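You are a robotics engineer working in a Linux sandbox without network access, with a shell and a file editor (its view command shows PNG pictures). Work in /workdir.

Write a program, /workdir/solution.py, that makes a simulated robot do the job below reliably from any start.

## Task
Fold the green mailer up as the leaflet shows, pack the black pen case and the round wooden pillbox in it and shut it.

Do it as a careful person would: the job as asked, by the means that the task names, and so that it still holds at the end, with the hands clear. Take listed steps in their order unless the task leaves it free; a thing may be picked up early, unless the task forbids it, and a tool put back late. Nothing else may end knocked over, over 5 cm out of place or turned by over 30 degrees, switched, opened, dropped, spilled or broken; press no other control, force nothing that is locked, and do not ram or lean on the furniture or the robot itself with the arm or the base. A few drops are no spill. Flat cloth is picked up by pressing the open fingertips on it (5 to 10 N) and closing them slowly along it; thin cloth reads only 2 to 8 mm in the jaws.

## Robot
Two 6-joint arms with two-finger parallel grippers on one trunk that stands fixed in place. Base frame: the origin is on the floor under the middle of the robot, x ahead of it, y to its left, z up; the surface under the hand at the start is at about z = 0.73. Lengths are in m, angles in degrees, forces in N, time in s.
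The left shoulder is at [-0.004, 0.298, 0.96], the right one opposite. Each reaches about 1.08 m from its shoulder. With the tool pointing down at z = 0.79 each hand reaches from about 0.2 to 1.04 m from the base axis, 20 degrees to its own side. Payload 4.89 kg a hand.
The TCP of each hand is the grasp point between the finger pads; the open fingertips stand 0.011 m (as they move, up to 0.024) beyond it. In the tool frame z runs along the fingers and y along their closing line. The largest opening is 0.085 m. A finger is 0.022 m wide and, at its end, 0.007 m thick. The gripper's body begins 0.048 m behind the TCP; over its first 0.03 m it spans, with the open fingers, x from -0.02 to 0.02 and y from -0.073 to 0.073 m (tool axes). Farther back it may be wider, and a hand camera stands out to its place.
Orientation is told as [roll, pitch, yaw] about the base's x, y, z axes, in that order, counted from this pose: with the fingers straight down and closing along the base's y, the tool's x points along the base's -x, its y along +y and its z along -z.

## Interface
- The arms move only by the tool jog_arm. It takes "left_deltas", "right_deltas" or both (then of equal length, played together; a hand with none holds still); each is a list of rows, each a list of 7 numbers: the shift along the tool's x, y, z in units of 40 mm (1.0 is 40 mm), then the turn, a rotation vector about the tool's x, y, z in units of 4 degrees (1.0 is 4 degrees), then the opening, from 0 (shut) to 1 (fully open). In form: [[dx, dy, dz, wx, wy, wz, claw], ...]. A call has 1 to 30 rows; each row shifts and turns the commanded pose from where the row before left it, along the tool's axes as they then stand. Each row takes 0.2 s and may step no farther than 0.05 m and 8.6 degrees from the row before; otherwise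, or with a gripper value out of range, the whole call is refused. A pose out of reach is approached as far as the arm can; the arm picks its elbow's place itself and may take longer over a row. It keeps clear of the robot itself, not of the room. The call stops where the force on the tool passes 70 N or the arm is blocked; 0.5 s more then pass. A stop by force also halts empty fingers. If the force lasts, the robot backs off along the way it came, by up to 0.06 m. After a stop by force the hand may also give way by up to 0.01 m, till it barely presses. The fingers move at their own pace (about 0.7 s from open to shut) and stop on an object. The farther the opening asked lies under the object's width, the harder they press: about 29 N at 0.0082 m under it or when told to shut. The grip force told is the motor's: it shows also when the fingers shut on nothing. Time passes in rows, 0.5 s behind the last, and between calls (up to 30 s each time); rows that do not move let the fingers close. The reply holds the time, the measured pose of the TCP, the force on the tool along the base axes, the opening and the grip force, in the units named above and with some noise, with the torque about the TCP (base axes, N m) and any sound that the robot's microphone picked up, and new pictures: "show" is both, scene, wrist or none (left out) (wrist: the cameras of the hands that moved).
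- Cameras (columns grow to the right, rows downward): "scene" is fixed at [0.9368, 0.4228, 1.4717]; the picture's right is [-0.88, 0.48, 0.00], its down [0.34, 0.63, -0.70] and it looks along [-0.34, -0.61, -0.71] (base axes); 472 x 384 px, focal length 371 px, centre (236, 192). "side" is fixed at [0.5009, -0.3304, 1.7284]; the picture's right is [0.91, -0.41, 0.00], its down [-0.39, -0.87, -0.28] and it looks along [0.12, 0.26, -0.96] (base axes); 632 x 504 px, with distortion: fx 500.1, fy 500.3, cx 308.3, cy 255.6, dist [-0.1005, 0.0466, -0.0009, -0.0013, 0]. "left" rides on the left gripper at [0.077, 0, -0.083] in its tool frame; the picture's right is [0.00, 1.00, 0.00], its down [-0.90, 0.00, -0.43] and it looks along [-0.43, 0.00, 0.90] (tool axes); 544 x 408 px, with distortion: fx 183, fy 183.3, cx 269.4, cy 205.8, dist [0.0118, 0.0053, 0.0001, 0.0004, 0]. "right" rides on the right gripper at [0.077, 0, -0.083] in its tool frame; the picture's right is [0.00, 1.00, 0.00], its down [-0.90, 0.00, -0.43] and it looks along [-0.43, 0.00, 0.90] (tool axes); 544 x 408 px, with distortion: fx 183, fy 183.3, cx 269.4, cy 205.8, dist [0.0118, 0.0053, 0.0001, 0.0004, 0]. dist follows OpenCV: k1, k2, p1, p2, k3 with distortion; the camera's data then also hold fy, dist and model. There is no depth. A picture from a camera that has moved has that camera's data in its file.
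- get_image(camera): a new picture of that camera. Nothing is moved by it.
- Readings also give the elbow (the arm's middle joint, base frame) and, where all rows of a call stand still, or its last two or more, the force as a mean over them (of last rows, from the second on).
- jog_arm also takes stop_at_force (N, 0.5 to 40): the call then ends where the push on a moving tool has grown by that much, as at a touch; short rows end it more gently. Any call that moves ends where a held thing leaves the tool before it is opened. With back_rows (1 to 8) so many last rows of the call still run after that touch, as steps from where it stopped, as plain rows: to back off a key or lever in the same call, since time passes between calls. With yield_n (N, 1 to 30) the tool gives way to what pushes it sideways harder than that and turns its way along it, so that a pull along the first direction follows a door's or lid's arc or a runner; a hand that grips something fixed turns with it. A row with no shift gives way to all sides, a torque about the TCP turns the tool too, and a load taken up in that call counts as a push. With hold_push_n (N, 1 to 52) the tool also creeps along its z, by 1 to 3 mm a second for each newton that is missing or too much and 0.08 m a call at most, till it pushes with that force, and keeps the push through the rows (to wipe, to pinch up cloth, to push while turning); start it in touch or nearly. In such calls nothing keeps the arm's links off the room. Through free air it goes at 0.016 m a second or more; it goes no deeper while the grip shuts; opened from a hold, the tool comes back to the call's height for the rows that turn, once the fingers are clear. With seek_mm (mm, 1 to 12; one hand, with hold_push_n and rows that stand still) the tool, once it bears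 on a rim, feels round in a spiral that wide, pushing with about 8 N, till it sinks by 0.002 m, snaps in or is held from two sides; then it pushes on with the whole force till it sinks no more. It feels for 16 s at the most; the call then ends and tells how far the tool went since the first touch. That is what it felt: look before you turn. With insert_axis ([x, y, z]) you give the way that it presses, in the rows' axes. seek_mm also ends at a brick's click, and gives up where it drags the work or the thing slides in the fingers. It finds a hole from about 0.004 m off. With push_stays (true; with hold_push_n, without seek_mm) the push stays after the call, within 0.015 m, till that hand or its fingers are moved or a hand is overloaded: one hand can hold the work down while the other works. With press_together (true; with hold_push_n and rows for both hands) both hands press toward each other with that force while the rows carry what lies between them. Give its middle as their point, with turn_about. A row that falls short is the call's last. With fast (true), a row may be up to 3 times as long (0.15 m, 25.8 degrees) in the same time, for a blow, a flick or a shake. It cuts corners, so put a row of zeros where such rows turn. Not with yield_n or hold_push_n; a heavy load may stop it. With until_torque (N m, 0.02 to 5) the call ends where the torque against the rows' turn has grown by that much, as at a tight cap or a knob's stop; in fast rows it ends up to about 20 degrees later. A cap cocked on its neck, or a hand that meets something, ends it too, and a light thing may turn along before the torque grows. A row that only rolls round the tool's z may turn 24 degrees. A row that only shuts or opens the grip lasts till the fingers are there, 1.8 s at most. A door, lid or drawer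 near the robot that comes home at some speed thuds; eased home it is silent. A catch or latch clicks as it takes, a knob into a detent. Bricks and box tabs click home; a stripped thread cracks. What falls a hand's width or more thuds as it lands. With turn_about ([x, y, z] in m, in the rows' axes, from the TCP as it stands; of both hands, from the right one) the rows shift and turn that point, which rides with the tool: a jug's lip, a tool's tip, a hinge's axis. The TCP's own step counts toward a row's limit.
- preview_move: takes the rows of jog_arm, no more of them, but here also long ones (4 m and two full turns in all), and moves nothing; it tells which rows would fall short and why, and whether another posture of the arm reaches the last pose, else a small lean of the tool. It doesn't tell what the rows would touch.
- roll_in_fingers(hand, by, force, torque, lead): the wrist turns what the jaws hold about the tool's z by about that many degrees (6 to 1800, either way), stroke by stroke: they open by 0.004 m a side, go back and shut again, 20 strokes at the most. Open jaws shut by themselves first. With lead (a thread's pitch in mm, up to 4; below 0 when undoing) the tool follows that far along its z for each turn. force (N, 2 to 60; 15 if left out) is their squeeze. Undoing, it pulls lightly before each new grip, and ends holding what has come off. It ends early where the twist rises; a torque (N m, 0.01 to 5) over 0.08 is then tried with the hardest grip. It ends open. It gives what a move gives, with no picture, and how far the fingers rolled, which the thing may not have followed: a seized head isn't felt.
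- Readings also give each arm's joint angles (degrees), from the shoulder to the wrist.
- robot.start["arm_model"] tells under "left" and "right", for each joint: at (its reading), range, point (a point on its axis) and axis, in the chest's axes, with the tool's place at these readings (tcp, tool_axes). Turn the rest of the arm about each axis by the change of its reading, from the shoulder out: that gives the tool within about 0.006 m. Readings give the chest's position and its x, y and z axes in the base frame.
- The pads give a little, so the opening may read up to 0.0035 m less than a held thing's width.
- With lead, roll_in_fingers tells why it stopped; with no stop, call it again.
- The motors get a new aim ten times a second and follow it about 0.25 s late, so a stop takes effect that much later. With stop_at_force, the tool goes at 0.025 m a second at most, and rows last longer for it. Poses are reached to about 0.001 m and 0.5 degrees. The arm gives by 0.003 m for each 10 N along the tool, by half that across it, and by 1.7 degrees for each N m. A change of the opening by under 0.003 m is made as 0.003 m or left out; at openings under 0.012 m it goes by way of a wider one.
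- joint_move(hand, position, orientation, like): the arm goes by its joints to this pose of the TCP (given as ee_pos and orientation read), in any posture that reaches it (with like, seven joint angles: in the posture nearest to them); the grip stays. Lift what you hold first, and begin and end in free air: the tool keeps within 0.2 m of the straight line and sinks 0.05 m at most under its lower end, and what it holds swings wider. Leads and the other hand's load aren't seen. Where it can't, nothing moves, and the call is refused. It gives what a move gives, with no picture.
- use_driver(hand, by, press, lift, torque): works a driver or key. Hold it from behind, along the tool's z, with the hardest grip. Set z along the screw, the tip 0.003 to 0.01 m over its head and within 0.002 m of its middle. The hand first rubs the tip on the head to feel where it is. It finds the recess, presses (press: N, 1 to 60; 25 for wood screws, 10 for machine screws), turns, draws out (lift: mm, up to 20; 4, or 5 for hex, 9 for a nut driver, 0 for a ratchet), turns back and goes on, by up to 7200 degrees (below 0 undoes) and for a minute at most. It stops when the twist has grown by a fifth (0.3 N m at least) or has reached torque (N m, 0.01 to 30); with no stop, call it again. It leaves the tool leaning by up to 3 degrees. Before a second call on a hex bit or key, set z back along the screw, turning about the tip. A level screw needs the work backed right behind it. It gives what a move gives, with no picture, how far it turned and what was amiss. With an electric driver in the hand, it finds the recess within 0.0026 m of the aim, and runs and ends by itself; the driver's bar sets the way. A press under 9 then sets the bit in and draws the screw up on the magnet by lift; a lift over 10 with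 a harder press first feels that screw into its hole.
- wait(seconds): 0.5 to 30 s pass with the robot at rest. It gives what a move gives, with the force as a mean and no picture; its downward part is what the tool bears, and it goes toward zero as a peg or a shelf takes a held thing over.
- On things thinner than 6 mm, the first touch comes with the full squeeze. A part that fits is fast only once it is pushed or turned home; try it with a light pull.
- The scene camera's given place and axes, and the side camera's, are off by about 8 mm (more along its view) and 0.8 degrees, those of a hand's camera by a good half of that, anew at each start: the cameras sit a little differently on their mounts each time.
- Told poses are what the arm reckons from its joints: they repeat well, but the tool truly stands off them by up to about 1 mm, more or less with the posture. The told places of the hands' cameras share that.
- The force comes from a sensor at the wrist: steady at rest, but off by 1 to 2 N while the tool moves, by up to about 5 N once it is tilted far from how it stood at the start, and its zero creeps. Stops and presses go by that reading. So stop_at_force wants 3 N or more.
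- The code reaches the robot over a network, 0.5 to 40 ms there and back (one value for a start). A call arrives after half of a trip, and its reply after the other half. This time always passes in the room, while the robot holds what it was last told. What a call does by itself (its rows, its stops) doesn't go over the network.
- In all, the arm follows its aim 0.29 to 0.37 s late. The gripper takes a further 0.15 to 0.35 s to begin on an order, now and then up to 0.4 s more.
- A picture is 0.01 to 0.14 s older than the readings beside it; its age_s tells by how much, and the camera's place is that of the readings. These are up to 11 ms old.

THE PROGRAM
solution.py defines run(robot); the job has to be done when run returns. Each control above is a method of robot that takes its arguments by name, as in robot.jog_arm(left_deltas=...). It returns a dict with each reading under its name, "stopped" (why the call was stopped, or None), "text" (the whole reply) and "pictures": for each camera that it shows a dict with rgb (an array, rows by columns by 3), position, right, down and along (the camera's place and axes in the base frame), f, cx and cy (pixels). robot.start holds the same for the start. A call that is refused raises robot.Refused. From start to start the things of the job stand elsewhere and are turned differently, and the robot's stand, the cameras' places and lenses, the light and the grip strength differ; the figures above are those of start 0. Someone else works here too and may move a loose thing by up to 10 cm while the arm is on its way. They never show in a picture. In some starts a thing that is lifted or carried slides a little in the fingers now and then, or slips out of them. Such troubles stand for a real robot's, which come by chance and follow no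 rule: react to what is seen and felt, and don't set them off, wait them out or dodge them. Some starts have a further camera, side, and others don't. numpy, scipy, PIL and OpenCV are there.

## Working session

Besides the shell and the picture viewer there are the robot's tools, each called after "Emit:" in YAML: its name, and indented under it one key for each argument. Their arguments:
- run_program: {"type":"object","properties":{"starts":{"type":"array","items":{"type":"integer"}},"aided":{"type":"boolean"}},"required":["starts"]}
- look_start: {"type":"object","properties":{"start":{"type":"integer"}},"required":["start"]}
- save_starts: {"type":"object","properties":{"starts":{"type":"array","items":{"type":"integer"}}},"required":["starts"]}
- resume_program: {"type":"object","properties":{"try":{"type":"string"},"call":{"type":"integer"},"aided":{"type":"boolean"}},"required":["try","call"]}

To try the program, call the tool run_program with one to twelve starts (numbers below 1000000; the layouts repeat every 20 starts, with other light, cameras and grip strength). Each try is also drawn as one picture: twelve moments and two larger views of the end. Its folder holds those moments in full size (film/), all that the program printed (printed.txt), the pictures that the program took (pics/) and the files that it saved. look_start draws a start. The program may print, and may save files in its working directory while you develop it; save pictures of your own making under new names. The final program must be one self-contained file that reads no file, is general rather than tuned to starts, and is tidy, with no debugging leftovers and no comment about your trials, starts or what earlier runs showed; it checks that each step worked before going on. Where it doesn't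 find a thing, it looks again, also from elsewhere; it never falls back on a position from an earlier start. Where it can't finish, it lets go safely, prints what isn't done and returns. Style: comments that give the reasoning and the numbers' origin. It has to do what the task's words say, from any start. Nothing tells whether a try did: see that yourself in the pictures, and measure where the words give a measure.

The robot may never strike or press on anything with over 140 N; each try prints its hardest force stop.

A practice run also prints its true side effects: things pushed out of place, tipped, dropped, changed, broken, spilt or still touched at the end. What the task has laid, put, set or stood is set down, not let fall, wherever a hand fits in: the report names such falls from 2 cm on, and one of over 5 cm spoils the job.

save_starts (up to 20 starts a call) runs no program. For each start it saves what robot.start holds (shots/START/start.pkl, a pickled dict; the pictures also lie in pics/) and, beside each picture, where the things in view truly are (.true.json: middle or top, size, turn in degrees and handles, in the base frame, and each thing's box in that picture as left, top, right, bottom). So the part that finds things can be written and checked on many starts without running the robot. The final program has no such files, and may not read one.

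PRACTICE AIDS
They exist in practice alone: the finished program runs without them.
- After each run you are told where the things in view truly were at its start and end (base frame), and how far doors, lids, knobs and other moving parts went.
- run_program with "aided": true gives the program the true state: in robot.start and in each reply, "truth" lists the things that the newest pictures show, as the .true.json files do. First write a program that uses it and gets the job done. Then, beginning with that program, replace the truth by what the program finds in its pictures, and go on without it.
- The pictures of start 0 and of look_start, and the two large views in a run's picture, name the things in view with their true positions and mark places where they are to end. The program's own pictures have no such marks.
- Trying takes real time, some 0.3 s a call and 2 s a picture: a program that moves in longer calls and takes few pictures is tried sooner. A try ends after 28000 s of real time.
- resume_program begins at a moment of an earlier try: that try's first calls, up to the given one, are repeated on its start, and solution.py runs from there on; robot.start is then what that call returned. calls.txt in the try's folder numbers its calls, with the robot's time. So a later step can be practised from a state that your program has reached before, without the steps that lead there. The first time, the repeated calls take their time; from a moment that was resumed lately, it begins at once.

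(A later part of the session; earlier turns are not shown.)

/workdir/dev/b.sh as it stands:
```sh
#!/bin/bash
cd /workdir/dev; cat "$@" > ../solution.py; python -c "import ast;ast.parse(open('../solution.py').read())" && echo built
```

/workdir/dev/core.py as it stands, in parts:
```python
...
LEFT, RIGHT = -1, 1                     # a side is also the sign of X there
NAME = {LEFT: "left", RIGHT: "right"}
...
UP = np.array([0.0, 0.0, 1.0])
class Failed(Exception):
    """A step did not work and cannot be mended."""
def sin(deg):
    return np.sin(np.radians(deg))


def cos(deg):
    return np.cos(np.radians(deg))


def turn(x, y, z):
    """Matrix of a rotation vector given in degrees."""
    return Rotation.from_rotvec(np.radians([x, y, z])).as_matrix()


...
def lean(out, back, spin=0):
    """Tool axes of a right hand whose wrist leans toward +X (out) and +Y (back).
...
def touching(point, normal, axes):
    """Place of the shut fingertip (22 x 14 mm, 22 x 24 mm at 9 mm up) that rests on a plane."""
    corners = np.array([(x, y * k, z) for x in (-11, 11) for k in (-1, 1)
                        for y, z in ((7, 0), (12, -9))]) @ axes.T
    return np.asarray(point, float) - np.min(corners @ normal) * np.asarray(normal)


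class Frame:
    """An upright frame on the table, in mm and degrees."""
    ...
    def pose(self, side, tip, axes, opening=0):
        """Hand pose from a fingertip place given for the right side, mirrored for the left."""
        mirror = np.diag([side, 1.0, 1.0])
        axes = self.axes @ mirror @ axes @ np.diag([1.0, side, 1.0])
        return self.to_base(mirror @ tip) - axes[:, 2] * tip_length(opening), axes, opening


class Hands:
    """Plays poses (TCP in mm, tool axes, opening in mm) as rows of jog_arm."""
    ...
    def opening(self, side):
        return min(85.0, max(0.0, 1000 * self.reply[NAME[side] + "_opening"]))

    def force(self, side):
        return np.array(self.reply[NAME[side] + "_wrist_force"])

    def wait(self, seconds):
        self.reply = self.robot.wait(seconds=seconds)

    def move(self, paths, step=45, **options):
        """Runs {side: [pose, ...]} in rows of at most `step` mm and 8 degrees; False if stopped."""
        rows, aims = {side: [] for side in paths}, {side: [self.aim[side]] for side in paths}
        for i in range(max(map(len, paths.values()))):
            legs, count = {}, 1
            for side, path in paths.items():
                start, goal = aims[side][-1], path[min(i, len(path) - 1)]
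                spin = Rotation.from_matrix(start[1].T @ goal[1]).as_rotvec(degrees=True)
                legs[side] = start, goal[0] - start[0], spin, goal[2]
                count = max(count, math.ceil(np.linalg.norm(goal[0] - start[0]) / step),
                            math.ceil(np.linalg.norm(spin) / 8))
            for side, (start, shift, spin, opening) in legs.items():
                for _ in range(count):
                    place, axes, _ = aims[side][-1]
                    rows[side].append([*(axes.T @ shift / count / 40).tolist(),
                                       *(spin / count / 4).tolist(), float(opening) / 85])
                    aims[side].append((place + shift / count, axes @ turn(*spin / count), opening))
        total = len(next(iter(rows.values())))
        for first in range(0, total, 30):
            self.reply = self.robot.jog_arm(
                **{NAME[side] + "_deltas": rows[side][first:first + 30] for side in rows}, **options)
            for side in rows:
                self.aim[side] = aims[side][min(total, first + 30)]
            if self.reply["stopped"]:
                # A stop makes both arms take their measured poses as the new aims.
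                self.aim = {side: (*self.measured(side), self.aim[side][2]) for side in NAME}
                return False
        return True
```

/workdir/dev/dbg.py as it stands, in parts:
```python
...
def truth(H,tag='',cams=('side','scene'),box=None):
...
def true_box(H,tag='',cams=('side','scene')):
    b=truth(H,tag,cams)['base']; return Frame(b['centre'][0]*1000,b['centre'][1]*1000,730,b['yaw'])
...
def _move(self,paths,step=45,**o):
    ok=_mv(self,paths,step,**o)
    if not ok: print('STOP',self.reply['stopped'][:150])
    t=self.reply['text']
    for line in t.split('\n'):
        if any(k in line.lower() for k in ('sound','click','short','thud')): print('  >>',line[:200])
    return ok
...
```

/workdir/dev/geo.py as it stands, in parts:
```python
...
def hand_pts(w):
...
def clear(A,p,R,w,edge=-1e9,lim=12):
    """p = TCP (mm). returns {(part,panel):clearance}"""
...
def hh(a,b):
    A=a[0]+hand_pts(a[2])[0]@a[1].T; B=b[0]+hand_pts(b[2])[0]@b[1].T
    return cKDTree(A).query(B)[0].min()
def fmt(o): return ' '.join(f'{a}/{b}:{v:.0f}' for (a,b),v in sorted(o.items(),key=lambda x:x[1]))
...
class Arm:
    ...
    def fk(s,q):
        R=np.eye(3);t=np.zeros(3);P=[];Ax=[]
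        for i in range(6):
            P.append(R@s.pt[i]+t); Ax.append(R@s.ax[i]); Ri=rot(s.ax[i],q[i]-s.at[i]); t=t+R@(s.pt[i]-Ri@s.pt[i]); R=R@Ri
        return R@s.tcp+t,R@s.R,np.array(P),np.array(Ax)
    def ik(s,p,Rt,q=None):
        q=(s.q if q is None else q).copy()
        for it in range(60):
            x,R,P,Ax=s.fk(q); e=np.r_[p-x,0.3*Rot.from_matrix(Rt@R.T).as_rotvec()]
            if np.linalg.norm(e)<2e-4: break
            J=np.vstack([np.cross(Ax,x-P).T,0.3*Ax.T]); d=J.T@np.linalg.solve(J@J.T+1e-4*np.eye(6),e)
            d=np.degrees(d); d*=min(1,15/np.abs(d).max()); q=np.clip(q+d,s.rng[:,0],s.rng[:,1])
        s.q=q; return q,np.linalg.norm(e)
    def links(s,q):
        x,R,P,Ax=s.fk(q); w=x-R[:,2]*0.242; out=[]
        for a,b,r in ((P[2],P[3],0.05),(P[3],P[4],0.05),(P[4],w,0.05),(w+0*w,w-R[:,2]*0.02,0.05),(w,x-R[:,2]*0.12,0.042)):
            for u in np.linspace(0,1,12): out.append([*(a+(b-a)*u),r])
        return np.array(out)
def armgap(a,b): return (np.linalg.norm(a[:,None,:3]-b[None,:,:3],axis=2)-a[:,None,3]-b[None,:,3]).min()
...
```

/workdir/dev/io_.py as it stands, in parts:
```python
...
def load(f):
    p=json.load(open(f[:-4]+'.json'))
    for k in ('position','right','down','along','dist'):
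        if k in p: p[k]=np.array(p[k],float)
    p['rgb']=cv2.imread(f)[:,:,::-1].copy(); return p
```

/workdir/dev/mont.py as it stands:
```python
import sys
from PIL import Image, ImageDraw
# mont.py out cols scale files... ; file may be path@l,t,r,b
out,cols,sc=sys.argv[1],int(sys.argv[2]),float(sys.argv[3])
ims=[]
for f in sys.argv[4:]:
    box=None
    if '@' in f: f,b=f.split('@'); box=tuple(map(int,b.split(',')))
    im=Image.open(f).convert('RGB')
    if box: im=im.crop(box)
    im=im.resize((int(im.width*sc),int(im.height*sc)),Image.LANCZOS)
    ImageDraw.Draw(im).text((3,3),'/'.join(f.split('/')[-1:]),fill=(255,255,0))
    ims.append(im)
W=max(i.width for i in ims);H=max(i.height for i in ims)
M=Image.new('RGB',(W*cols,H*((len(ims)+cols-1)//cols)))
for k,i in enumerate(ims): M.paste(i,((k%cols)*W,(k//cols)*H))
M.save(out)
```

View /workdir/m0.png

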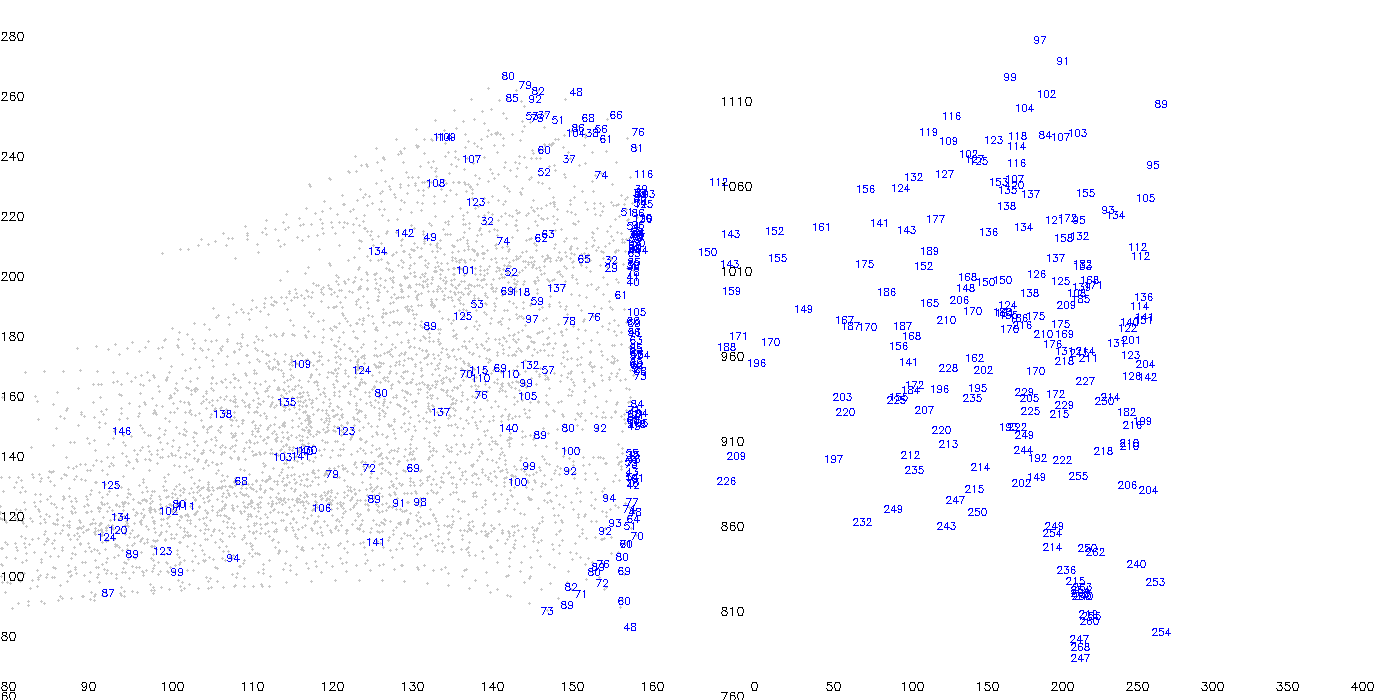

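```bash
cd /workdir; diff <(tail -22 runs/011_start17/solution.py) dev/e5.py | head -40; head -12 runs/011_start17/printed.txt; python dev/mont.py m0.png 3 1 runs/011_start17/film/0[2-4]*.png shots/0/pics/000_scene.png shots/4/pics/000_side.png shots/19/pics/000_scene.png
```

```text
0a1,12
> def run(robot):
>     b=Bot(robot)
>     m=thing(robot.start['truth'],'green mailer'); B=Box(m['centre'],m['yaw'])
>     RL=rot(B.V(0,1,0),-35)@DOWN
>     b.go(left=[(tcp(B.P(0,20,60),RL),RL,0)],right=[([0.33,-0.2,0.85],DOWN,0)])
>     b.mv('left',tcp(B.P(0,28,10),RL))
>     b.mv('left',tcp(B.P(0,28,-3),RL)); print(b.F('left'))
>     b.mv('left',tcp(B.P(0,18,-4),RL),step=0.005); print(b.F('left'))
>     o=b.angles('side'); B=Box(*o['base'][:2])
>     off=(-0.011,0,TIP); X=60
>     def at(a,r=55,dn=1.5):
>         R=rot(B.V(0,1,0),15)@rot(B.V(1,0,0),np.interp(a,[30,90,180],[45,15,0]))@DOWN
7,22c19,25
<     def Fm():
<         b.last=robot.wait(seconds=1.0); return b.F('right')
<     F0=Fm()
<     for a in (3,6,10,15,25,40,60,80,100,90,80,70,62,56,50,56,62,70,80,90):
<         b.go(right=[at(x) for x in np.linspace(prev,a,int(abs(a-prev)//5)+2)[1:]]); prev=a
<         F=B.M.T@(Fm()-F0); an=math.radians(a)
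<         print(a,'Fn %.2f Ft %.2f'%(-(F[1]*math.sin(an)+F[2]*math.cos(an)), -F[1]*math.cos(an)+F[2]*math.sin(an)),end=' '); b.angles('right')
<     b.go(right=[at(30)]);print(Fm()-F0)
<     b.go(left=[([0.6,0.05,1.0],DOWN,0)],right=[([0.45,-0.2,1.0],DOWN,1)])
<     # right camera looks along +y at the left hand
<     Rc=rot([1,0,0],64.5)@rot([0,0,1],-90)@DOWN
<     Rc=frame([0,0.9,-0.43],x=[0,-0.43,-0.9]) if 0 else frame([0,0.9,0.43],x=[0,-0.43,0.9])
<     Rc=frame([0,1,0],x=[0,0,1])
<     b.mv('right',[0.6,-0.06,0.96],Rc); b.st(); b.pic('right')
<     b.mv('left',None,rot([0,0,1],90)@DOWN); b.st(); b.pic('right')
<     b.mv('left',None,None,1); b.st(); b.pic('right')
---
>     for a,w in ((130,0),(130,0),(130,0),(130,20),(135,0),(138,0),(141,0)):
>         b.go(right=[at(x) for x in np.linspace(prev+5,a,16)]+[(None,None,None)]*2)
>         F1=b.F('right'); b.angles('right')
>         if w: b.last=robot.wait(seconds=w); print('dwell',b.F('right'))
>         prev=50
>         b.go(right=[at(x) for x in np.linspace(a-5,prev,10)])
>         print(a,F1,b.F('right'));b.angles('right')
[-4.   0.8 23.5]
[ 7.8  1.4 21.1]
{'base': ([0.518, -0.023, 0.731], -88.0, 0)}
[-5.3  0.4 -0.1]
3 Fn 3.79 Ft -2.20 {'base': ([0.518, -0.023, 0.731], -88.0, 0), 'front wall': 13.0}
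6 Fn 3.53 Ft -2.76 {'base': ([0.518, -0.023, 0.731], -88.0, 0), 'front wall': 15.7}
10 Fn 2.98 Ft -2.65 {'base': ([0.518, -0.023, 0.731], -88.0, 0), 'front wall': 18.8}
15 Fn 2.99 Ft -2.38 {'base': ([0.517, -0.023, 0.731], -88.0, 0), 'front wall': 22.7}
25 Fn 1.96 Ft -3.12 {'base': ([0.517, -0.023, 0.731], -88.0, 0), 'front wall': 32.1}
40 Fn 1.68 Ft -2.82 {'base': ([0.517, -0.023, 0.731], -88.0, 0), 'front wall': 44.5}
60 Fn 0.48 Ft -0.53 {'base': ([0.517, -0.023, 0.731], -88.0, 0), 'front wall': 62.2}
80 Fn -0.26 Ft -0.96 {'base': ([0.517, -0.023, 0.731], -88.0, 0), 'front wall': 82.0}
```

View /workdir/m0.png

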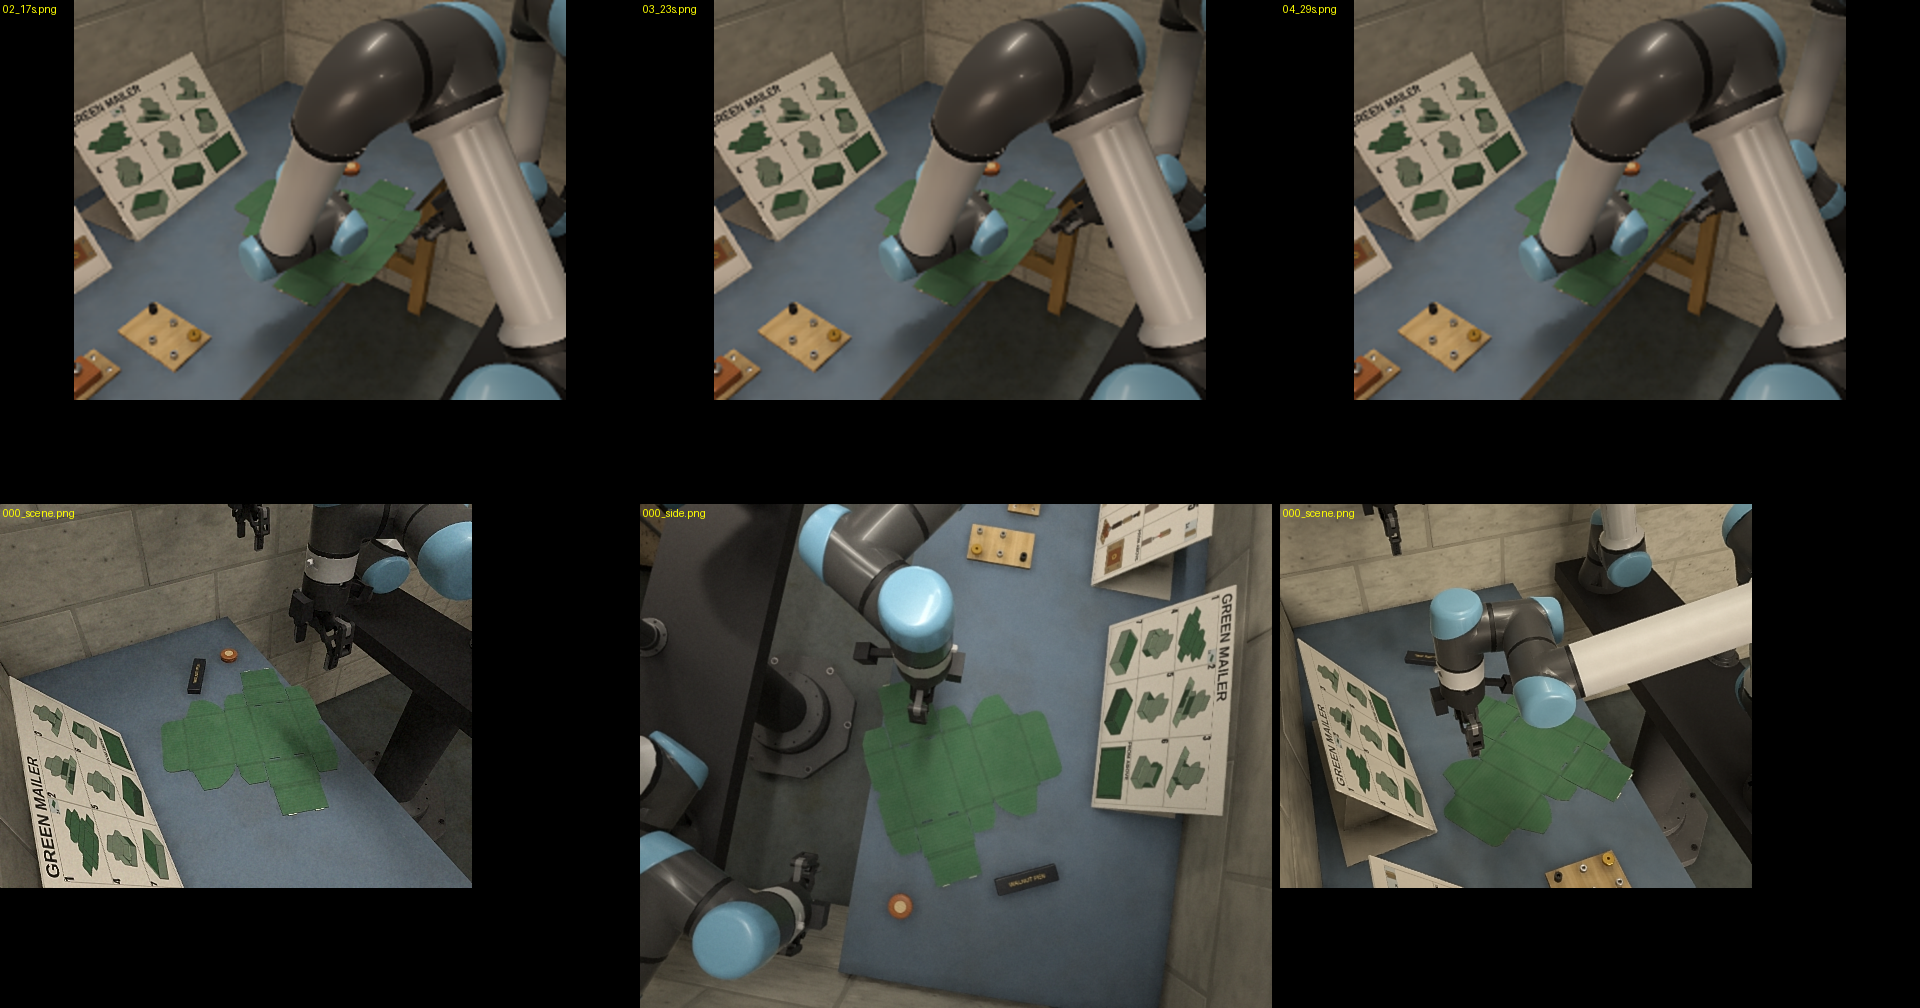

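```bash
cd /workdir/dev; cat > reach.py <<'E'
import geo,pickle,numpy as np
_st=pickle.load(open('/workdir/shots/3/start.pkl','rb'))
ARM={-1:geo.Arm(_st,'left'),1:geo.Arm(_st,'right')}
def seg(P,a,b):
    e=b-a; u=np.clip((P-a)@e/(e@e),0,1); return np.linalg.norm(P-a-u[...,None]*e,axis=-1)
def beam(P): return np.hypot(np.maximum(P[...,0]-150,0),np.maximum(P[...,2]-800,0))
def margins(side,pose,q=None):
    """pose in base mm -> dict of margins (neg = bad), q, links"""
    arm=ARM[side]; q,e=arm.ik(pose[0]/1000,pose[1],arm.at if q is None else q); _,R,P,Ax=arm.fk(q); P=P*1000
    w3=pose[0]-pose[1][:,2]*242; pts=pose[0]+geo.hand_pts(pose[2])[0]@pose[1].T
    elb=P[2]+(P[1]-P[2])@Ax[1]*Ax[1]
    m={'ik':-e*1000+2 if e>1e-3 else 99,'elbow':157-q[2],'w2':beam(P[4])-64,'w1':beam(P[3])-64,'w3':beam(w3)-60,'hand':beam(pts).min()-20,
       'upper':min(seg(w3,P[1],elb),seg(P[4],P[1],elb))-125,'handup':seg(pts,P[1],elb).min()-80,'q6':175-abs(q[5]),'q4':273-q[3],'q5':abs(q[4])-12}
    return m,q,(P,w3)
if __name__=='__main__':
    exec(open('core.py').read()); F=Frame(0,0,730,-90)
    rows,good=pickle.load(open('lim.pkl','rb'))
    for q,w1,w2,w3,v,why in rows:
        m,q,_=margins(1,F.pose(1,v[:3],lean(*v[3:])),q); k=min(m,key=m.get)
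        if abs(m[k])>4: print(np.round(v),k,round(m[k]),'hand',round(m['hand']),'up',round(m['upper']),round(m['handup']))
    print(len(rows))
E
python reach.py | head -70
```

```text
[156. 484.  22. -26. -54.   0.] w2 7 hand 115 up 175 219
[ -6. 322.  49. -27. -45.   0.] hand -20 hand -20 up 224 333
[277. 528.  15.  26. -48.   0.] elbow 7 hand 170 up 49 97
[ 11. 199.   1.  11.   9.  90.] hand -6 hand -6 up 127 231
[-125.  325.   46.  -12.  -48.    0.] hand -20 hand -20 up 249 344
[ 25. 190.  -7.  27.  19. -60.] hand -7 hand -7 up 80 191
[328. 255. 141.  11.   6.  90.] elbow 6 hand 100 up 64 8
[245. 174.  59.  -9.   9.   0.] hand -7 hand -7 up 34 25
[-22. 164.  69.  10.  19. -60.] hand -15 hand -15 up 168 270
[-131.  205.  103.   25.  -53.  -60.] hand 7 hand 7 up 189 244
[-118.  336.  122.  -24.  -27.    0.] elbow 64 hand 76 up 267 377
[115. 450.  79.  46. -43.   0.] elbow 5 hand 105 up 24 68
[248. 489. -23.   3. -49.   0.] w2 10 hand 122 up 50 109
[-70. 221.  44.  52. -10.  90.] hand -14 hand -14 up 74 131
[-115.  260.   62.   37.  -41.   90.] hand -12 hand -12 up 142 208
[-120.  321.  102.  -22.  -23.    0.] hand 62 hand 62 up 266 376
[269. 281.  58.  52.   6. -60.] handup -7 hand 65 up 20 -7
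[-89. 194. -12. -24.  15. -60.] hand -20 hand -20 up 265 374
[154. 175.  62. -15.  -1.   0.] hand -6 hand -6 up 104 145
[325. 241.   7.  57.   9.   0.] hand -20 hand -20 up 19 54
[318. 240.  63.  38.  18.   0.] handup -5 hand 59 up 39 -5
[124. 480.  -9.   5. -49.   0.] w2 9 hand 116 up 114 177
[ 56. 323.  49.  23. -45.   0.] hand -20 hand -20 up 49 117
[298. 251.  95.  44.  17.  90.] elbow 4 hand 74 up 56 6
[-89. 168. 102.  -5. -40. -60.] hand 6 hand 6 up 222 329
[184. 176.  32. -14.  -1.   0.] hand -14 hand -14 up 66 114
[-138.  229.    4.   50.    8.    0.] hand -20 hand -20 up 158 219
[-43. 170.  73. -29.   2.  90.] hand -10 hand -10 up 258 302
[-77. 170.  78.  33. -44.   0.] hand -20 hand -20 up 132 191
[-98. 190.  54.   6. -36.  90.] hand -15 hand -15 up 197 301
[100. 308.  50. -26. -39.   0.] hand -20 hand -20 up 155 263
[300. 310.  -8. -30. -29.   0.] hand -20 hand -20 up 16 113
[322. 261. 121.  40.  16.   0.] handup -7 hand 92 up 81 -7
[ 21. 169.  67. -10.   7.  90.] hand -10 hand -10 up 189 241
[-12. 180.  15.  33.   1.   0.] hand -9 hand -9 up 53 154
[ 84. 194.  58.  -7. -43. -60.] hand -18 hand -18 up 96 203
[ 93. 185. 118. -10. -49.  90.] elbow 14 hand 28 up 111 175
[-58. 210. -13.  40.  11.  90.] hand -7 hand -7 up 106 199
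[ 41. 239.  26.  -5. -26. -60.] hand -12 hand -12 up 130 240
[ -4. 175.  71.  25.  -6.   0.] hand -6 hand -6 up 65 176
[ 90. 224.   7.  -3.  -9. -60.] hand -8 hand -8 up 96 208
[-81. 174. -23.   9.   6.   0.] hand -11 hand -11 up 186 297
[ 57. 174.  65. -12.   7.   0.] hand -7 hand -7 up 176 238
[-79. 226.  24.  36. -10.  90.] hand -12 hand -12 up 112 204
[162. 468.  21.  48. -33.   0.] elbow 6 hand 130 up 65 105
[-78. 267.  -4. -23. -12.   0.] hand -20 hand -20 up 257 369
[-70. 274. 116. -28. -25.   0.] elbow 57 hand 60 up 261 370
[-46. 201.  37. -10. -32.   0.] hand -20 hand -20 up 205 317
[-22. 224. -24.  35.  -1. -60.] hand -9 hand -9 up 80 170
[-147.  256.    7.    8.  -25.   90.] hand -10 hand -10 up 224 327
[-93. 201.  50.  26. -25. -60.] hand -15 hand -15 up 139 236
[-39. 228.   0.  37.  -2.  90.] hand -7 hand -7 up 85 175
[ 56. 216.  -1.  30.   5. -60.] hand -7 hand -7 up 25 133
[213. 198.  -5.  -8.  10. -60.] hand -6 hand -6 up 41 138
[  2. 189.  41.  14. -17. -60.] hand -15 hand -15 up 92 203
[-145.  174.   26.    6.   23.  -60.] hand -7 hand -7 up 243 354
[225. 180.  58. -18. -26.   0.] hand -10 hand -10 up 17 103
[ 33. 200.  18.  -4. -21.   0.] hand -12 hand -12 up 129 241
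[ 70. 184. 141. -27. -50. -60.] q6 19 hand 26 up 191 271
[-137.  244.   92.  -10.   -9.  -60.] q6 50 hand 62 up 260 372
[  9. 243.  18.  35. -17. -60.] hand -9 hand -9 up 40 122
[-78. 204. -10.  36.  14. -60.] hand -7 hand -7 up 129 226
[ 95. 249.   2. -10. -19. -60.] hand -19 hand -19 up 110 222
[-54. 270. -19.  59.  10.  90.] w2 10 hand 51 up 122 172
[-73. 175.  37. -29.  19.   0.] hand -6 hand -6 up 266 353
[-35. 174.  22.   4.  20. -60.] hand -8 hand -8 up 192 301
[ 57. 396.  27.  58. -26.   0.] elbow 9 hand 70 up 54 91
[ 32. 180.  32.  21.  -3.   0.] hand -12 hand -12 up 46 156
[ 10. 296.  46.  48. -20.   0.] hand -6 hand -6 up 31 87
[159. 288.  12. -18. -45. -60.] hand -20 hand -20 up 77 171
```

```bash
cd /workdir/dev; cat > paths.py <<'E'


HINGE = 56.5
X_AXIS = np.array([1.0, 0.0, 0.0])


def wall_axes(end, angle):
    """Directions up a front (end -1) or back (+1) wall and out of its outer face."""
    return (np.array([0, end * cos(angle), sin(angle)]), np.array([0, end * sin(angle), -cos(angle)]))


def front_lift(angle, hinge=-HINGE, reach=51):
    axes = lean(10, -np.interp(angle, [60, 110], [25, 0]), 90)
    along, outside = wall_axes(-1, angle)
    return touching((32, hinge, 1.5) + reach * along + 1.5 * outside, outside, axes), axes


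def front_entry():
    tip, axes = front_lift(0)
    low = tip - 28 * UP
    return [(low - (0, 8, 0) - 75 * axes[:, 2], axes), (low - (0, 8, 0), axes), (low, axes)]


def back_lift(angle):
    along, outside = wall_axes(1, angle)
    return ((64, HINGE, 1.5) + 197 * along + np.interp(angle, [0, 45, 90], [27, 24, 13]) * outside,
            lean(50, np.interp(angle, [90, 130], [0, 10])))


def wall_grip(angle, opening=0, up=36):
    along, _ = wall_axes(-1, angle)
    return (32, -HINGE, 1.5) + up * along, turn(90 - angle, 0, 0) @ lean(15, 0, 90), opening


def ear_push(end, wall, angle):
    up, out = wall_axes(end, wall)
    k = np.clip(angle / 90, 0, 1)
    axes = lean(52 - 14 * k, 18 - 24 * k) if end > 0 else lean(12, -10, 90)
    along, outside = cos(angle) * X_AXIS - sin(angle) * out, sin(angle) * X_AXIS + cos(angle) * out
    point = (90, end * HINGE, 1.5) + (30 - 5 * k) * up + (32 + 6 * k) * along + 1.5 * outside
    return touching(point, outside, axes), axes


def side_lift(angle):
    along, outside = np.array([cos(angle), 0, sin(angle)]), np.array([sin(angle), 0, -cos(angle)])
    axes = lean(np.interp(angle, [30, 90], [52, 20]), 0)
    return touching((93.3, -8, 1.5) + 118 * along + 1.5 * outside, outside, axes), axes


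def roll(bend, opening, reach=45, outer=90):
    """inner finger on the inner wall"""
    heading = outer + bend
    def unit(a): return np.array([cos(a), 0, sin(a)])
    crease = (93.3, -8, 1.5) + 65 * unit(outer) + 6.9 * unit(outer + bend / 2)
    outside = unit(heading - 90)
    axes = lean(np.interp(bend, [0, 90], [20, 5]), -5)
    corners = np.array([(0, -opening / 2 - y, z) for y, z in ((0, 0), (7, 0), (12, -9))]) * (1, -1, 1) @ axes.T
    return crease + reach * unit(heading) + 1.5 * outside - corners[np.argmin(corners @ outside)], axes, opening
E
cat > s3.py <<'E'
import geo,reach
from geo import clear,fmt,hand,hh
exec(open('core.py').read()+open('paths.py').read())
M=Frame(0,0,0,0)
def rm(side,p):
    out=[]
    for x,y in ((392,30),(392,-30),(650,0)):
        m,q,(P,w3)=reach.margins(side,Frame(x,y,730,-90).pose(side,np.array(p[0],float),*p[1:])); k=min(m,key=m.get)
        if m[k]<3: out.append(f'{x},{y}:{k}{m[k]:.0f}')
    if P[3][2]<850: out.append(f'w1z={P[3][2]-790:.0f}@{P[3][0]:.0f},{P[3][1]:.0f}')
    return ' '.join(out)
def show(tag,A,R,L=None,lim=9,edge=-92):
    h=M.pose(1,np.array(R[0],float),*R[1:]); o=clear(A,*h,edge=edge,lim=lim); t=f'{tag} tip={np.round(R[0])} '+fmt(o)+' ['+rm(1,R)+']'
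    if L: 
        l=M.pose(-1,np.array(L[0],float),*L[1:]); t+='  || L: '+fmt({k:v for k,v in clear(A,*l,edge=edge,lim=lim).items() if 'tip' not in k[0] or k[1] not in('base','table','inL','back') and v>0.5})+f' hh={hh(h,l):.0f} ['+rm(-1,L)+']'
        g=1e9
        for x in (392,650):
            F=Frame(x,0,730,-90); qs={s:reach.margins(s,F.pose(s,np.array(p[0],float),*p[1:]))[1] for s,p in ((1,R),(-1,L))}
            g=min(g,geo.armgap(reach.ARM[1].links(qs[1]),reach.ARM[-1].links(qs[-1])))
        if g<0.06: t+=f' arms={g*1000:.0f}'
    print(t)
if __name__=='__main__':
    L=((30,85,6),lean(20,5))
    for p in front_entry(): show('entry',{},p,L)
    L=((45,12,6),lean(28,0))
    for a in (0,30,60,90,110,130): show(f'front {a}',{'front':max(a,0),'back':18},front_lift(a),L)
    for a in (10,30,60,75): show(f'back {a}',{'front':72,'back':a},back_lift(a),L)
    L2=((200,5,6),lean(15,0))
    for a in (50,100,132): show(f'back2 {a}',{'front':72,'back':a},back_lift(a),L2)
    L=wall_grip(84)
    for e,n,w in ((-1,'fearR',84),(1,'bearR',72)):
        for a in (-10,0,20,45,90,120,150): show(f'{n} {a}',{'front':84,'back':72,'fearR':78,n:max(a,0)},ear_push(e,w,a),L)
    L=wall_grip(90); A={'front':90,'back':80,'fearR':90,'bearR':90,'fearL':78,'bearL':78}
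    for a in (10,30,60,90): show(f'side {a}',{**A,'outR':max(a,0)},side_lift(a),L)
    for b,w in ((0,60),(30,60),(60,60),(90,55),(120,50)): show(f'roll {b}',{**A,'outR':90,'topR':b/2,'inR':b/2},roll(b,w),L)
E
python s3.py
```

```text
entry tip=[  45. -147.   24.]  [392,30:hand-14 392,-30:hand-14]  || L:  hh=155 []
entry tip=[  32. -116.  -43.] fol/front:-1 link/front:-0 tip-1/front:0 []  || L:  hh=134 []
entry tip=[  32. -108.  -43.] tip-1/front:-1 fol/front:-1 link/front:-1 tip1/front:5 tip-1/table:8 []  || L:  hh=129 []
front 0 tip=[  32. -108.  -15.] tip-1/front:-1 tip1/front:-1 tip-1/table:8 []  || L:  hh=85 []
front 30 tip=[  32. -110.   12.] tip-1/front:-1 tip1/front:5 []  || L:  hh=87 []
front 60 tip=[ 32. -95.  38.] tip-1/front:-0 []  || L:  hh=90 []
front 90 tip=[ 32. -68.  52.] tip-1/front:-0 []  || L:  hh=73 []
front 110 tip=[ 32. -49.  53.] tip-1/front:-0 tip1/front:8 []  || L:  hh=62 []
front 130 tip=[ 32. -30.  46.] tip-1/front:-0 tip1/front:5 []  || L: link/front:6 link/fearL:8 hh=54 []
back 10 tip=[ 64. 255.  10.] tip1/flap:-1 tip-1/table:4 tip-1/flap:9 []  || L:  hh=208 []
back 30 tip=[ 64. 240.  78.] tip1/flap:-1 tip-1/flap:6 []  || L:  hh=203 []
back 60 tip=[ 64. 173. 162.] tip1/flap:-1 tip-1/flap:3 []  || L:  hh=172 []
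back 75 tip=[ 64. 124. 187.] tip1/flap:-1 tip-1/flap:1 []  || L:  hh=147 []
back2 50 tip=[ 64. 201. 138.] tip1/flap:-1 tip-1/flap:5 []  || L:  hh=282 []
back2 100 tip=[ 64.  35. 198.] tip-1/flap:-0 tip1/flap:1 []  || L:  hh=241 []
back2 132 tip=[ 64. -66. 157.] tip-1/flap:1 tip1/flap:5 []  || L:  hh=232 []
fearR -10 tip=[119. -80.  29.] tip-1/fearR:7 [392,-30:elbow1]  || L: fol/front:7 link/front:8 hh=89 []
fearR 0 tip=[122. -72.  30.] tip-1/fearR:-0 [392,-30:elbow1]  || L: fol/front:7 link/front:8 hh=92 []
fearR 20 tip=[127. -62.  30.] tip-1/fearR:-0 [392,-30:elbow2]  || L: fol/front:7 link/front:8 hh=97 []
fearR 45 tip=[126. -46.  30.] tip-1/fearR:-0 tip1/fearR:7 []  || L: fol/front:7 link/front:8 hh=96 []
fearR 90 tip=[102. -21.  30.] tip1/fearR:-0 tip-1/fearR:0 fol/fearR:8 link/fearR:9 []  || L: fol/front:7 link/front:8 hh=74 []
fearR 120 tip=[ 85. -19.  31.] tip1/fearR:-0 tip-1/fearR:5 fol/fearR:5 coup/fearR:9 link/fearR:9 coup/front:9 fol/front:9 []  || L: fol/front:7 link/front:8 hh=56 []
fearR 150 tip=[ 66. -26.  30.] tip1/fearR:0 coup/front:3 fol/front:3 fol/fearR:3 coup/fearR:4 link/fearR:8 []  || L: fol/front:7 link/front:8 hh=38 []
bearR -10 tip=[119.  83.  24.] tip1/bearR:5 tip-1/bearR:6 coup/wingR:9 []  || L: fol/front:7 link/front:8 hh=187 []
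bearR 0 tip=[122.  78.  26.] tip1/bearR:-0 tip-1/bearR:1 []  || L: fol/front:7 link/front:8 hh=186 []
bearR 20 tip=[126.  67.  28.] tip1/bearR:-0 tip-1/bearR:3 coup/wingR:8 []  || L: fol/front:7 link/front:8 hh=181 []
bearR 45 tip=[124.  50.  32.] tip1/bearR:-0 tip-1/bearR:4 []  || L: fol/front:7 link/front:8 hh=169 []
bearR 90 tip=[97. 28. 37.] tip1/bearR:-0 tip-1/bearR:6 []  || L: fol/front:7 link/front:8 hh=122 []
bearR 120 tip=[80. 28. 37.] tip1/bearR:0 tip-1/bearR:4 []  || L: fol/front:7 link/front:8 hh=107 []
bearR 150 tip=[63. 37. 34.] tip1/bearR:0 tip-1/bearR:1 box/wingR:8 []  || L: fol/front:7 link/front:8 hh=99 []
side 10 tip=[212.  -8.   6.] tip1/inR:-1 tip-1/table:0 tip-1/inR:5 tip1/table:6 []  || L: fol/front:7 link/front:8 hh=233 []
side 30 tip=[203.  -8.  48.] tip1/inR:-1 []  || L: fol/front:7 link/front:8 hh=222 []
side 60 tip=[163.  -8.  97.] tip1/inR:0 []  || L: fol/front:7 link/front:8 hh=170 []
side 90 tip=[103.  -8. 120.] tip1/inR:-0 tip-1/inR:8 []  || L: fol/front:7 link/front:8 hh=96 []
roll 0 tip=[131.  -7.  96.] tip1/inR:-0 []  || L: fol/front:7 link/front:8 hh=96 []
roll 30 tip=[106.  -8. 103.] tip1/inR:-1 []  || L: fol/front:7 link/front:8 hh=65 []
roll 60 tip=[88. -8. 90.] tip1/inR:-1 []  || L: fol/front:7 link/front:8 hh=42 []
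roll 90 tip=[71. -8. 70.] tip1/inR:-1 tip-1/outR:3 tip-1/topR:3 tip-1/inR:9 []  || L: fol/front:7 link/front:8 hh=18 []
roll 120 tip=[73. -8. 47.] tip1/inR:-1 tip-1/outR:3 tip-1/topR:5 tip-1/fearR:6 tip-1/bearR:9 []  || L: fol/front:7 link/front:8 hh=17 []
```

```bash
cd /workdir/dev; cat > paths.py <<'E'


HINGE = 56.5
X_AXIS = np.array([1.0, 0.0, 0.0])


def wall_axes(end, angle):
    """Directions up a front (end -1) or back (+1) wall and out of its outer face."""
    return (np.array([0, end * cos(angle), sin(angle)]), np.array([0, end * sin(angle), -cos(angle)]))


def front_hook(y, z, tilt=30, opening=85):
    """near finger's pad corner at (y, z)"""
    axes = lean(0, -tilt, 90)
    return np.array([40, y, z]) + opening / 2 * np.array([0, cos(tilt), sin(tilt)]), axes, opening


def front_lift(angle, hinge=-HINGE, reach=50):
    along, outside = wall_axes(-1, angle)
    return front_hook(*((0, hinge, 1.5) + reach * along + 1.5 * outside)[1:])


def back_lift(angle):
    along, outside = wall_axes(1, angle)
    return ((64, HINGE, 1.5) + 197 * along + np.interp(angle, [0, 45, 90], [30, 26, 13]) * outside,
            lean(43, np.interp(angle, [70, 130], [0, 12])))


def wall_grip(angle, opening=0, up=36, x=48, out=12):
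    along, _ = wall_axes(-1, angle)
    return (x, -HINGE, 1.5) + up * along, turn(90 - angle, 0, 0) @ lean(out, 0, 90), opening


def ear_push(end, wall, angle):
    up, out = wall_axes(end, wall)
    k = np.clip(angle / 90, 0, 1)
    axes = lean(52 - 14 * k, 18 - 24 * k) if end > 0 else lean(12, -10 + 10 * k)
    along, outside = cos(angle) * X_AXIS - sin(angle) * out, sin(angle) * X_AXIS + cos(angle) * out
    point = (90, end * HINGE, 1.5) + (30 - 5 * k if end > 0 else 34) * up + (32 + 6 * k) * along + 1.5 * outside
    return touching(point, outside, axes), axes


def heading(angle):
    return np.array([cos(angle), 0, sin(angle)])


def inner_finger(point, normal, axes, opening):
    corners = np.array([(0, opening / 2 + y, z) for y, z in ((0, 0), (7, 0), (12, -9))]) @ axes.T
    return point - corners[np.argmin(corners @ normal)], axes, opening


def side_lift(angle, opening=56):
    k = np.clip((angle - 50) / 40, 0, 1)
    axes = lean(np.interp(angle, [0, 60, 90], [0, 20, 20]), -35 + 30 * k)
    outside = heading(angle - 90)
    point = (93.3, -40 + 32 * k, 1.5) + (100 + 17 * k) * heading(angle) + (1.5 + 16 * cos(angle) * (1 - k)) * outside
    return inner_finger(point, outside, axes, opening)


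def roll(bend, opening=56, reach=45, outer=90):
    """inner finger on the inner wall"""
    crease = (93.3, -8, 1.5) + 65 * heading(outer) + 6.9 * heading(outer + bend / 2)
    outside = heading(outer + bend - 90)
    axes = lean(np.interp(bend, [0, 90], [20, 3]), -5)
    return inner_finger(crease + reach * heading(outer + bend) + 1.5 * outside, outside, axes, opening)
E
python - <<'E'
import re
s=open('s3.py').read()
s=s[:s.index("if __name__")]
s=s.replace("def rm(side,p):","XS=[392,650]\ndef rm(side,p):").replace("((392,30),(392,-30),(650,0))","((XS[0],30),(XS[0],-30),(XS[1],0))").replace("for x in (392,650)","for x in XS")
open('chk.py','w').write(s)
E
cat > s3.py <<'E'
exec(open('chk.py').read())
L=((30,85,6),lean(20,5))
for p in (front_hook(-138,25,15),front_hook(-127,-5,25),front_hook(-112,-28)): show('entry',{},p,L)
L=((45,12,6),lean(28,0))
for a in (0,30,60): show(f'front {a}',{'front':max(a,0),'back':18},front_lift(a),L)
for a in (60,90,130): show(f'grip {a}',{'front':max(a,0),'back':20},wall_grip(a,x=40,out=0),L)
for a in (15,30,60,75): show(f'back {a}',{'front':72,'back':a},back_lift(a),L)
L2=((200,5,6),lean(15,0))
for a in (100,132): show(f'back2 {a}',{'front':72,'back':a},back_lift(a),L2)
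L=wall_grip(84); XS[:]=[500,750]
for e,n,w in ((-1,'fearR',84),):
    for a in (-10,45,90,120,150): show(f'{n} {a}',{'front':84,'back':72,'fearR':78,n:max(a,0)},ear_push(e,w,a),L)
L=wall_grip(90); A={'front':90,'back':80,'fearR':90,'bearR':90,'fearL':78,'bearL':78}
for a in (15,30,50,60,70,80,90): show(f'side {a}',{**A,'outR':max(a,0)},side_lift(a),L,edge=-200)
for b,w in ((0,56),(30,56),(60,56),(90,56),(120,50)): show(f'roll {b}',{**A,'outR':90,'topR':b/2,'inR':b/2},roll(b,w),L)
E
python s3.py
```

```text
entry tip=[ 40. -97.  36.]  []  || L:  hh=82 []
entry tip=[ 40. -88.  13.] tip1/front:7 []  || L:  hh=87 []
entry tip=[ 40. -75.  -7.] tip1/front:6 []  || L:  hh=89 []
front 0 tip=[ 40. -70.  21.] tip1/front:-1 []  || L:  hh=60 []
front 30 tip=[ 40. -64.  46.] tip1/front:-1 []  || L:  hh=64 []
front 60 tip=[ 40. -46.  65.] tip1/front:-0 []  || L:  hh=58 []
grip 60 tip=[ 40. -74.  33.] tip1/front:-1 tip-1/front:-1 []  || L:  hh=68 []
grip 90 tip=[ 40. -56.  38.] tip1/front:-1 tip-1/front:-1 []  || L:  hh=48 []
grip 130 tip=[ 40. -33.  29.] tip1/front:-1 tip-1/front:-1 []  || L: link/front:6 link/fearL:8 hh=15 []
back 15 tip=[ 64. 254.  25.] tip1/flap:-1 tip-1/flap:6 fol/flap:8 []  || L:  hh=198 []
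back 30 tip=[ 64. 241.  76.] tip1/flap:-1 tip-1/flap:5 fol/flap:7 []  || L:  hh=197 []
back 60 tip=[ 64. 174. 161.] tip1/flap:-1 tip-1/flap:3 fol/flap:9 []  || L:  hh=172 []
back 75 tip=[ 64. 124. 187.] tip1/flap:-1 tip-1/flap:2 []  || L:  hh=147 []
back2 100 tip=[ 64.  35. 198.] tip-1/flap:-0 tip1/flap:1 []  || L:  hh=240 []
back2 132 tip=[ 64. -66. 157.] tip-1/flap:1 tip1/flap:5 []  || L:  hh=231 []
fearR -10 tip=[119. -79.  33.] tip1/fearR:7 tip-1/fearR:7 []  || L: fol/front:8 hh=92 []
fearR 45 tip=[126. -47.  37.] tip1/fearR:0 tip-1/fearR:7 []  || L: fol/front:8 hh=99 []
fearR 90 tip=[101. -22.  39.] tip1/fearR:-0 []  || L: fol/front:8 hh=76 []
fearR 120 tip=[ 84. -20.  40.] tip1/fearR:0 tip-1/fearR:8 []  || L: fol/front:8 hh=60 []
fearR 150 tip=[ 65. -28.  39.] tip1/fearR:0 tip-1/fearR:4 []  || L: fol/front:8 hh=41 []
side 15 tip=[233. -34.   0.] tip1/inR:-1 tip1/table:0 tip-1/table:0 fol/inR:7 []  || L: fol/front:8 hh=194 []
side 30 tip=[226. -33.  24.] tip1/inR:-1 fol/inR:-0 link/inR:4 [500,-30:elbow2]  || L: fol/front:8 hh=190 []
side 50 tip=[203. -31.  53.] tip1/inR:-1 fol/inR:-1 link/inR:-1 [500,-30:elbow1]  || L: fol/front:8 hh=177 []
side 60 tip=[187. -25.  67.] fol/inR:-1 tip1/inR:1 link/inR:1 []  || L: fol/front:8 hh=164 []
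side 70 tip=[169. -19.  81.] fol/inR:-0 tip1/inR:2 link/inR:4 []  || L: fol/front:8 hh=144 []
side 80 tip=[150. -13.  90.] tip1/inR:1 fol/inR:7 []  || L: fol/front:8 hh=125 []
side 90 tip=[129.  -7.  96.] tip1/inR:-0 []  || L: fol/front:8 hh=105 []
roll 0 tip=[129.  -7.  96.] tip1/inR:-0 []  || L: fol/front:8 hh=105 []
roll 30 tip=[104.  -8. 104.] tip1/inR:-1 []  || L: fol/front:8 hh=75 []
roll 60 tip=[86. -8. 91.] tip1/inR:-1 []  || L: fol/front:8 hh=50 []
roll 90 tip=[71. -8. 71.] tip1/inR:-1 tip-1/topR:5 tip-1/outR:5 []  || L: fol/front:8 hh=24 []
roll 120 tip=[73. -8. 47.] tip1/inR:-1 tip-1/outR:3 tip-1/topR:4 tip-1/fearR:6 []  || L: fol/front:8 hh=23 []
```

```bash
cd /workdir/dev; python - <<'E'
s=open('core.py').read()
s=s.replace('''            if self.reply["stopped"]:
''','''            if self.reply["stopped"] or "out of reach" in self.reply["text"]:
''')
open('core.py','w').write(s)
s=open('dbg.py').read()
s=s.replace("    if not ok: print('STOP',self.reply['stopped'][:150])","    if not ok:\n        print('STOP',str(self.reply['stopped'])[:150])\n        if 'stop_at_force' not in o: print(self.reply['text'][:300]); raise SystemExit")
s=s.replace("print(self.reply['text'][:300]); raise SystemExit","print(self.reply['text'][:300]); raise Failed('stop')")
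open('dbg.py','w').write(s)
E
cat > x3.py <<'E'
def go(H,box,side,*poses,**kw): return H.move({side:[box.pose(side,np.array(p[0],float),*p[1:]) for p in poses]},**kw)
def up(pose,dz,w=None): return (pose[0]+dz*UP,pose[1],(pose[2] if len(pose)>2 else 0) if w is None else w)
def back_off(pose,d,w=None): return (pose[0]-d*pose[1][:,2],pose[1],(pose[2] if len(pose)>2 else 0) if w is None else w)
def press(H,box,side,x,y,axes,high=110,depth=12):
    p=touching((x,y,3),UP,axes)
    go(H,box,side,((x,y,high),axes),(p+(0,0,6),axes)); f=H.force(side)[2]
    go(H,box,side,(p-(0,0,depth),axes),step=6); print('press',side,round(H.force(side)[2]-f,1))
def lift_off(H,box,side,high=110):
    p,axes,w=H.aim[side]; p=p.copy(); p[2]=box.origin[2]+high+20
    H.move({side:[(H.aim[side][0]+(0,0,16),axes,w),(p,axes,w)]})
def rng(a,b,d): return np.linspace(a,b,int(round(abs(b-a)/d))+1)
def take_wall(H,box,side,angle):
    g=wall_grip(angle,36)
    go(H,box,side,back_off(g,70),g,wall_grip(angle,0)); go(H,box,side,wall_grip(angle,0),wall_grip(angle,0)); print('grip',H.opening(side),H.reply[NAME[side]+'_grip_force'],H.force(side)@box.axes)
def leave_wall(H,box,side,angle):
    g=wall_grip(angle,30); go(H,box,side,g,g,g,back_off(g,70))
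def ears(H,box,side,front):
    for end,wall in ((-1,front),(1,72)):
        s=ear_push(end,wall,-18)
        way=[up(s,70)] if end<0 else [up((s[0]+(60,-70,0),s[1]),70),back_off((s[0]+(25,0,0),s[1]),40)]
        go(H,box,side,*way,*[ear_push(end,wall,a) for a in rng(-18,150,14)],*[ear_push(end,wall,150)]*2)
        truth(H,'ear 150',cams=(NAME[side],),box=box)
        go(H,box,side,*[ear_push(end,wall,a) for a in rng(135,60,15)],back_off(ear_push(end,wall,60),60))
        truth(H,'ear rest',cams=(NAME[side],),box=box)
def part1(H):
    box=true_box(H)
    goal=Frame(537,30,730,-90); A=lean(15,0)
    for k in range(3):
        P=touching((125,10,3),UP,A)
        H.move({s:[box.pose(s,P+(0,0,40),A),box.pose(s,P+(0,0,4),A),box.pose(s,P-(0,0,6),A)] for s in NAME}); print(H.force(LEFT),H.force(RIGHT))
        d=goal.origin-box.origin; g=Frame(*(goal.origin+d/np.linalg.norm(d)*3),-90)
        H.move({s:[g.pose(s,P-(0,0,6),A)] for s in NAME},step=12); print(H.force(LEFT),H.force(RIGHT))
        H.move({s:[g.pose(s,P+(0,0,6),A),g.pose(s,P+(0,0,60),A)] for s in NAME})
        box=true_box(H,'drag')
        if np.linalg.norm(box.origin-goal.origin)<3.5: break
    # pre-bend
    press(H,box,LEFT,40,90,lean(20,12),high=60)
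    go(H,box,RIGHT,front_hook(-138,45,15),front_hook(-130,0,25),front_hook(-112,-28),*[front_lift(x,HINGE,163) for x in rng(0,42,7)],*[front_lift(42,HINGE,163)]*2)
    truth(H,'prebend',box=box)
    go(H,box,RIGHT,*[front_lift(x,HINGE,163) for x in rng(35,0,7)],front_hook(-112,-28))
    truth(H,'prebent',box=box)
    lift_off(H,box,LEFT,50)
    press(H,box,LEFT,45,12,lean(28,0),high=55)
    box=true_box(H,'held')
    go(H,box,RIGHT,*[front_lift(x) for x in rng(0,60,12)]); truth(H,'front 60',box=box)
    G=lambda a,w=0: wall_grip(a,w,x=40,out=0)
    go(H,box,RIGHT,*[(G(60)[0]+(w/2-1.5)*np.array([0,cos(30),sin(30)])*(w>0),G(60)[1],w) for w in (70,50,30,12,0,0)])
    truth(H,'pinched',box=box); print(H.opening(RIGHT))
    go(H,box,LEFT,((60,20,40),lean(28,0)),((75,30,60),lean(28,0)))
    go(H,box,RIGHT,*[G(a) for a in rng(68,132,8)]); truth(H,'front 132',box=box); H.wait(20)
    go(H,box,RIGHT,*[G(a) for a in rng(124,76,8)],G(76,30),G(76,30),G(76,30),back_off(G(76,30),70)); truth(H,'front rest',box=box)
    press(H,box,LEFT,45,12,lean(28,0),high=55)
    p,a=back_lift(15)
    go(H,box,RIGHT,((150,20,130),a),(p+(60,0,60),a),(p+(25,0,14),a),(p,a)); truth(H,'under flap',box=box)
    go(H,box,RIGHT,*[back_lift(x) for x in rng(25,75,10)]); truth(H,'back 75',box=box)
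    go(H,box,RIGHT,*[back_lift(x) for x in rng(65,25,10)]); truth(H,'back rest',box=box)
    lift_off(H,box,LEFT,90)
    press(H,box,LEFT,200,5,lean(15,0),high=90)
    go(H,box,RIGHT,*[back_lift(x) for x in rng(32,132,10)]); truth(H,'back 132',box=box); H.wait(20)
    go(H,box,RIGHT,*[back_lift(x) for x in rng(122,62,10)]); truth(H,'back rest',box=box)
    p,a=back_lift(62); go(H,box,RIGHT,(p+(110,0,0),a),((200,-20,150),lean(20,0)))
    lift_off(H,box,LEFT,120)
    box=true_box(H,'walls')
    take_wall(H,box,LEFT,75)
    new=Frame(box.origin[0]+30,*box.origin[1:],box.yaw); box=new
    go(H,box,LEFT,wall_grip(80),wall_grip(84),step=15); truth(H,'moved',box=box)
    ears(H,box,RIGHT,84)
    go(H,box,RIGHT,((130,-50,130),lean(12,-6,90)))
    take_wall(H,box,RIGHT,84); leave_wall(H,box,LEFT,84)
    ears(H,box,LEFT,84)
    truth(H,'ears',box=box,cams=('side','scene','left','right')); print(box.origin,box.yaw)
def run(robot):
    H=Hands(robot)
    try: part1(H)
    except Failed as e: print('failed',e)
E
./b.sh core.py paths.py dbg.py x3.py
```

```text
built
```

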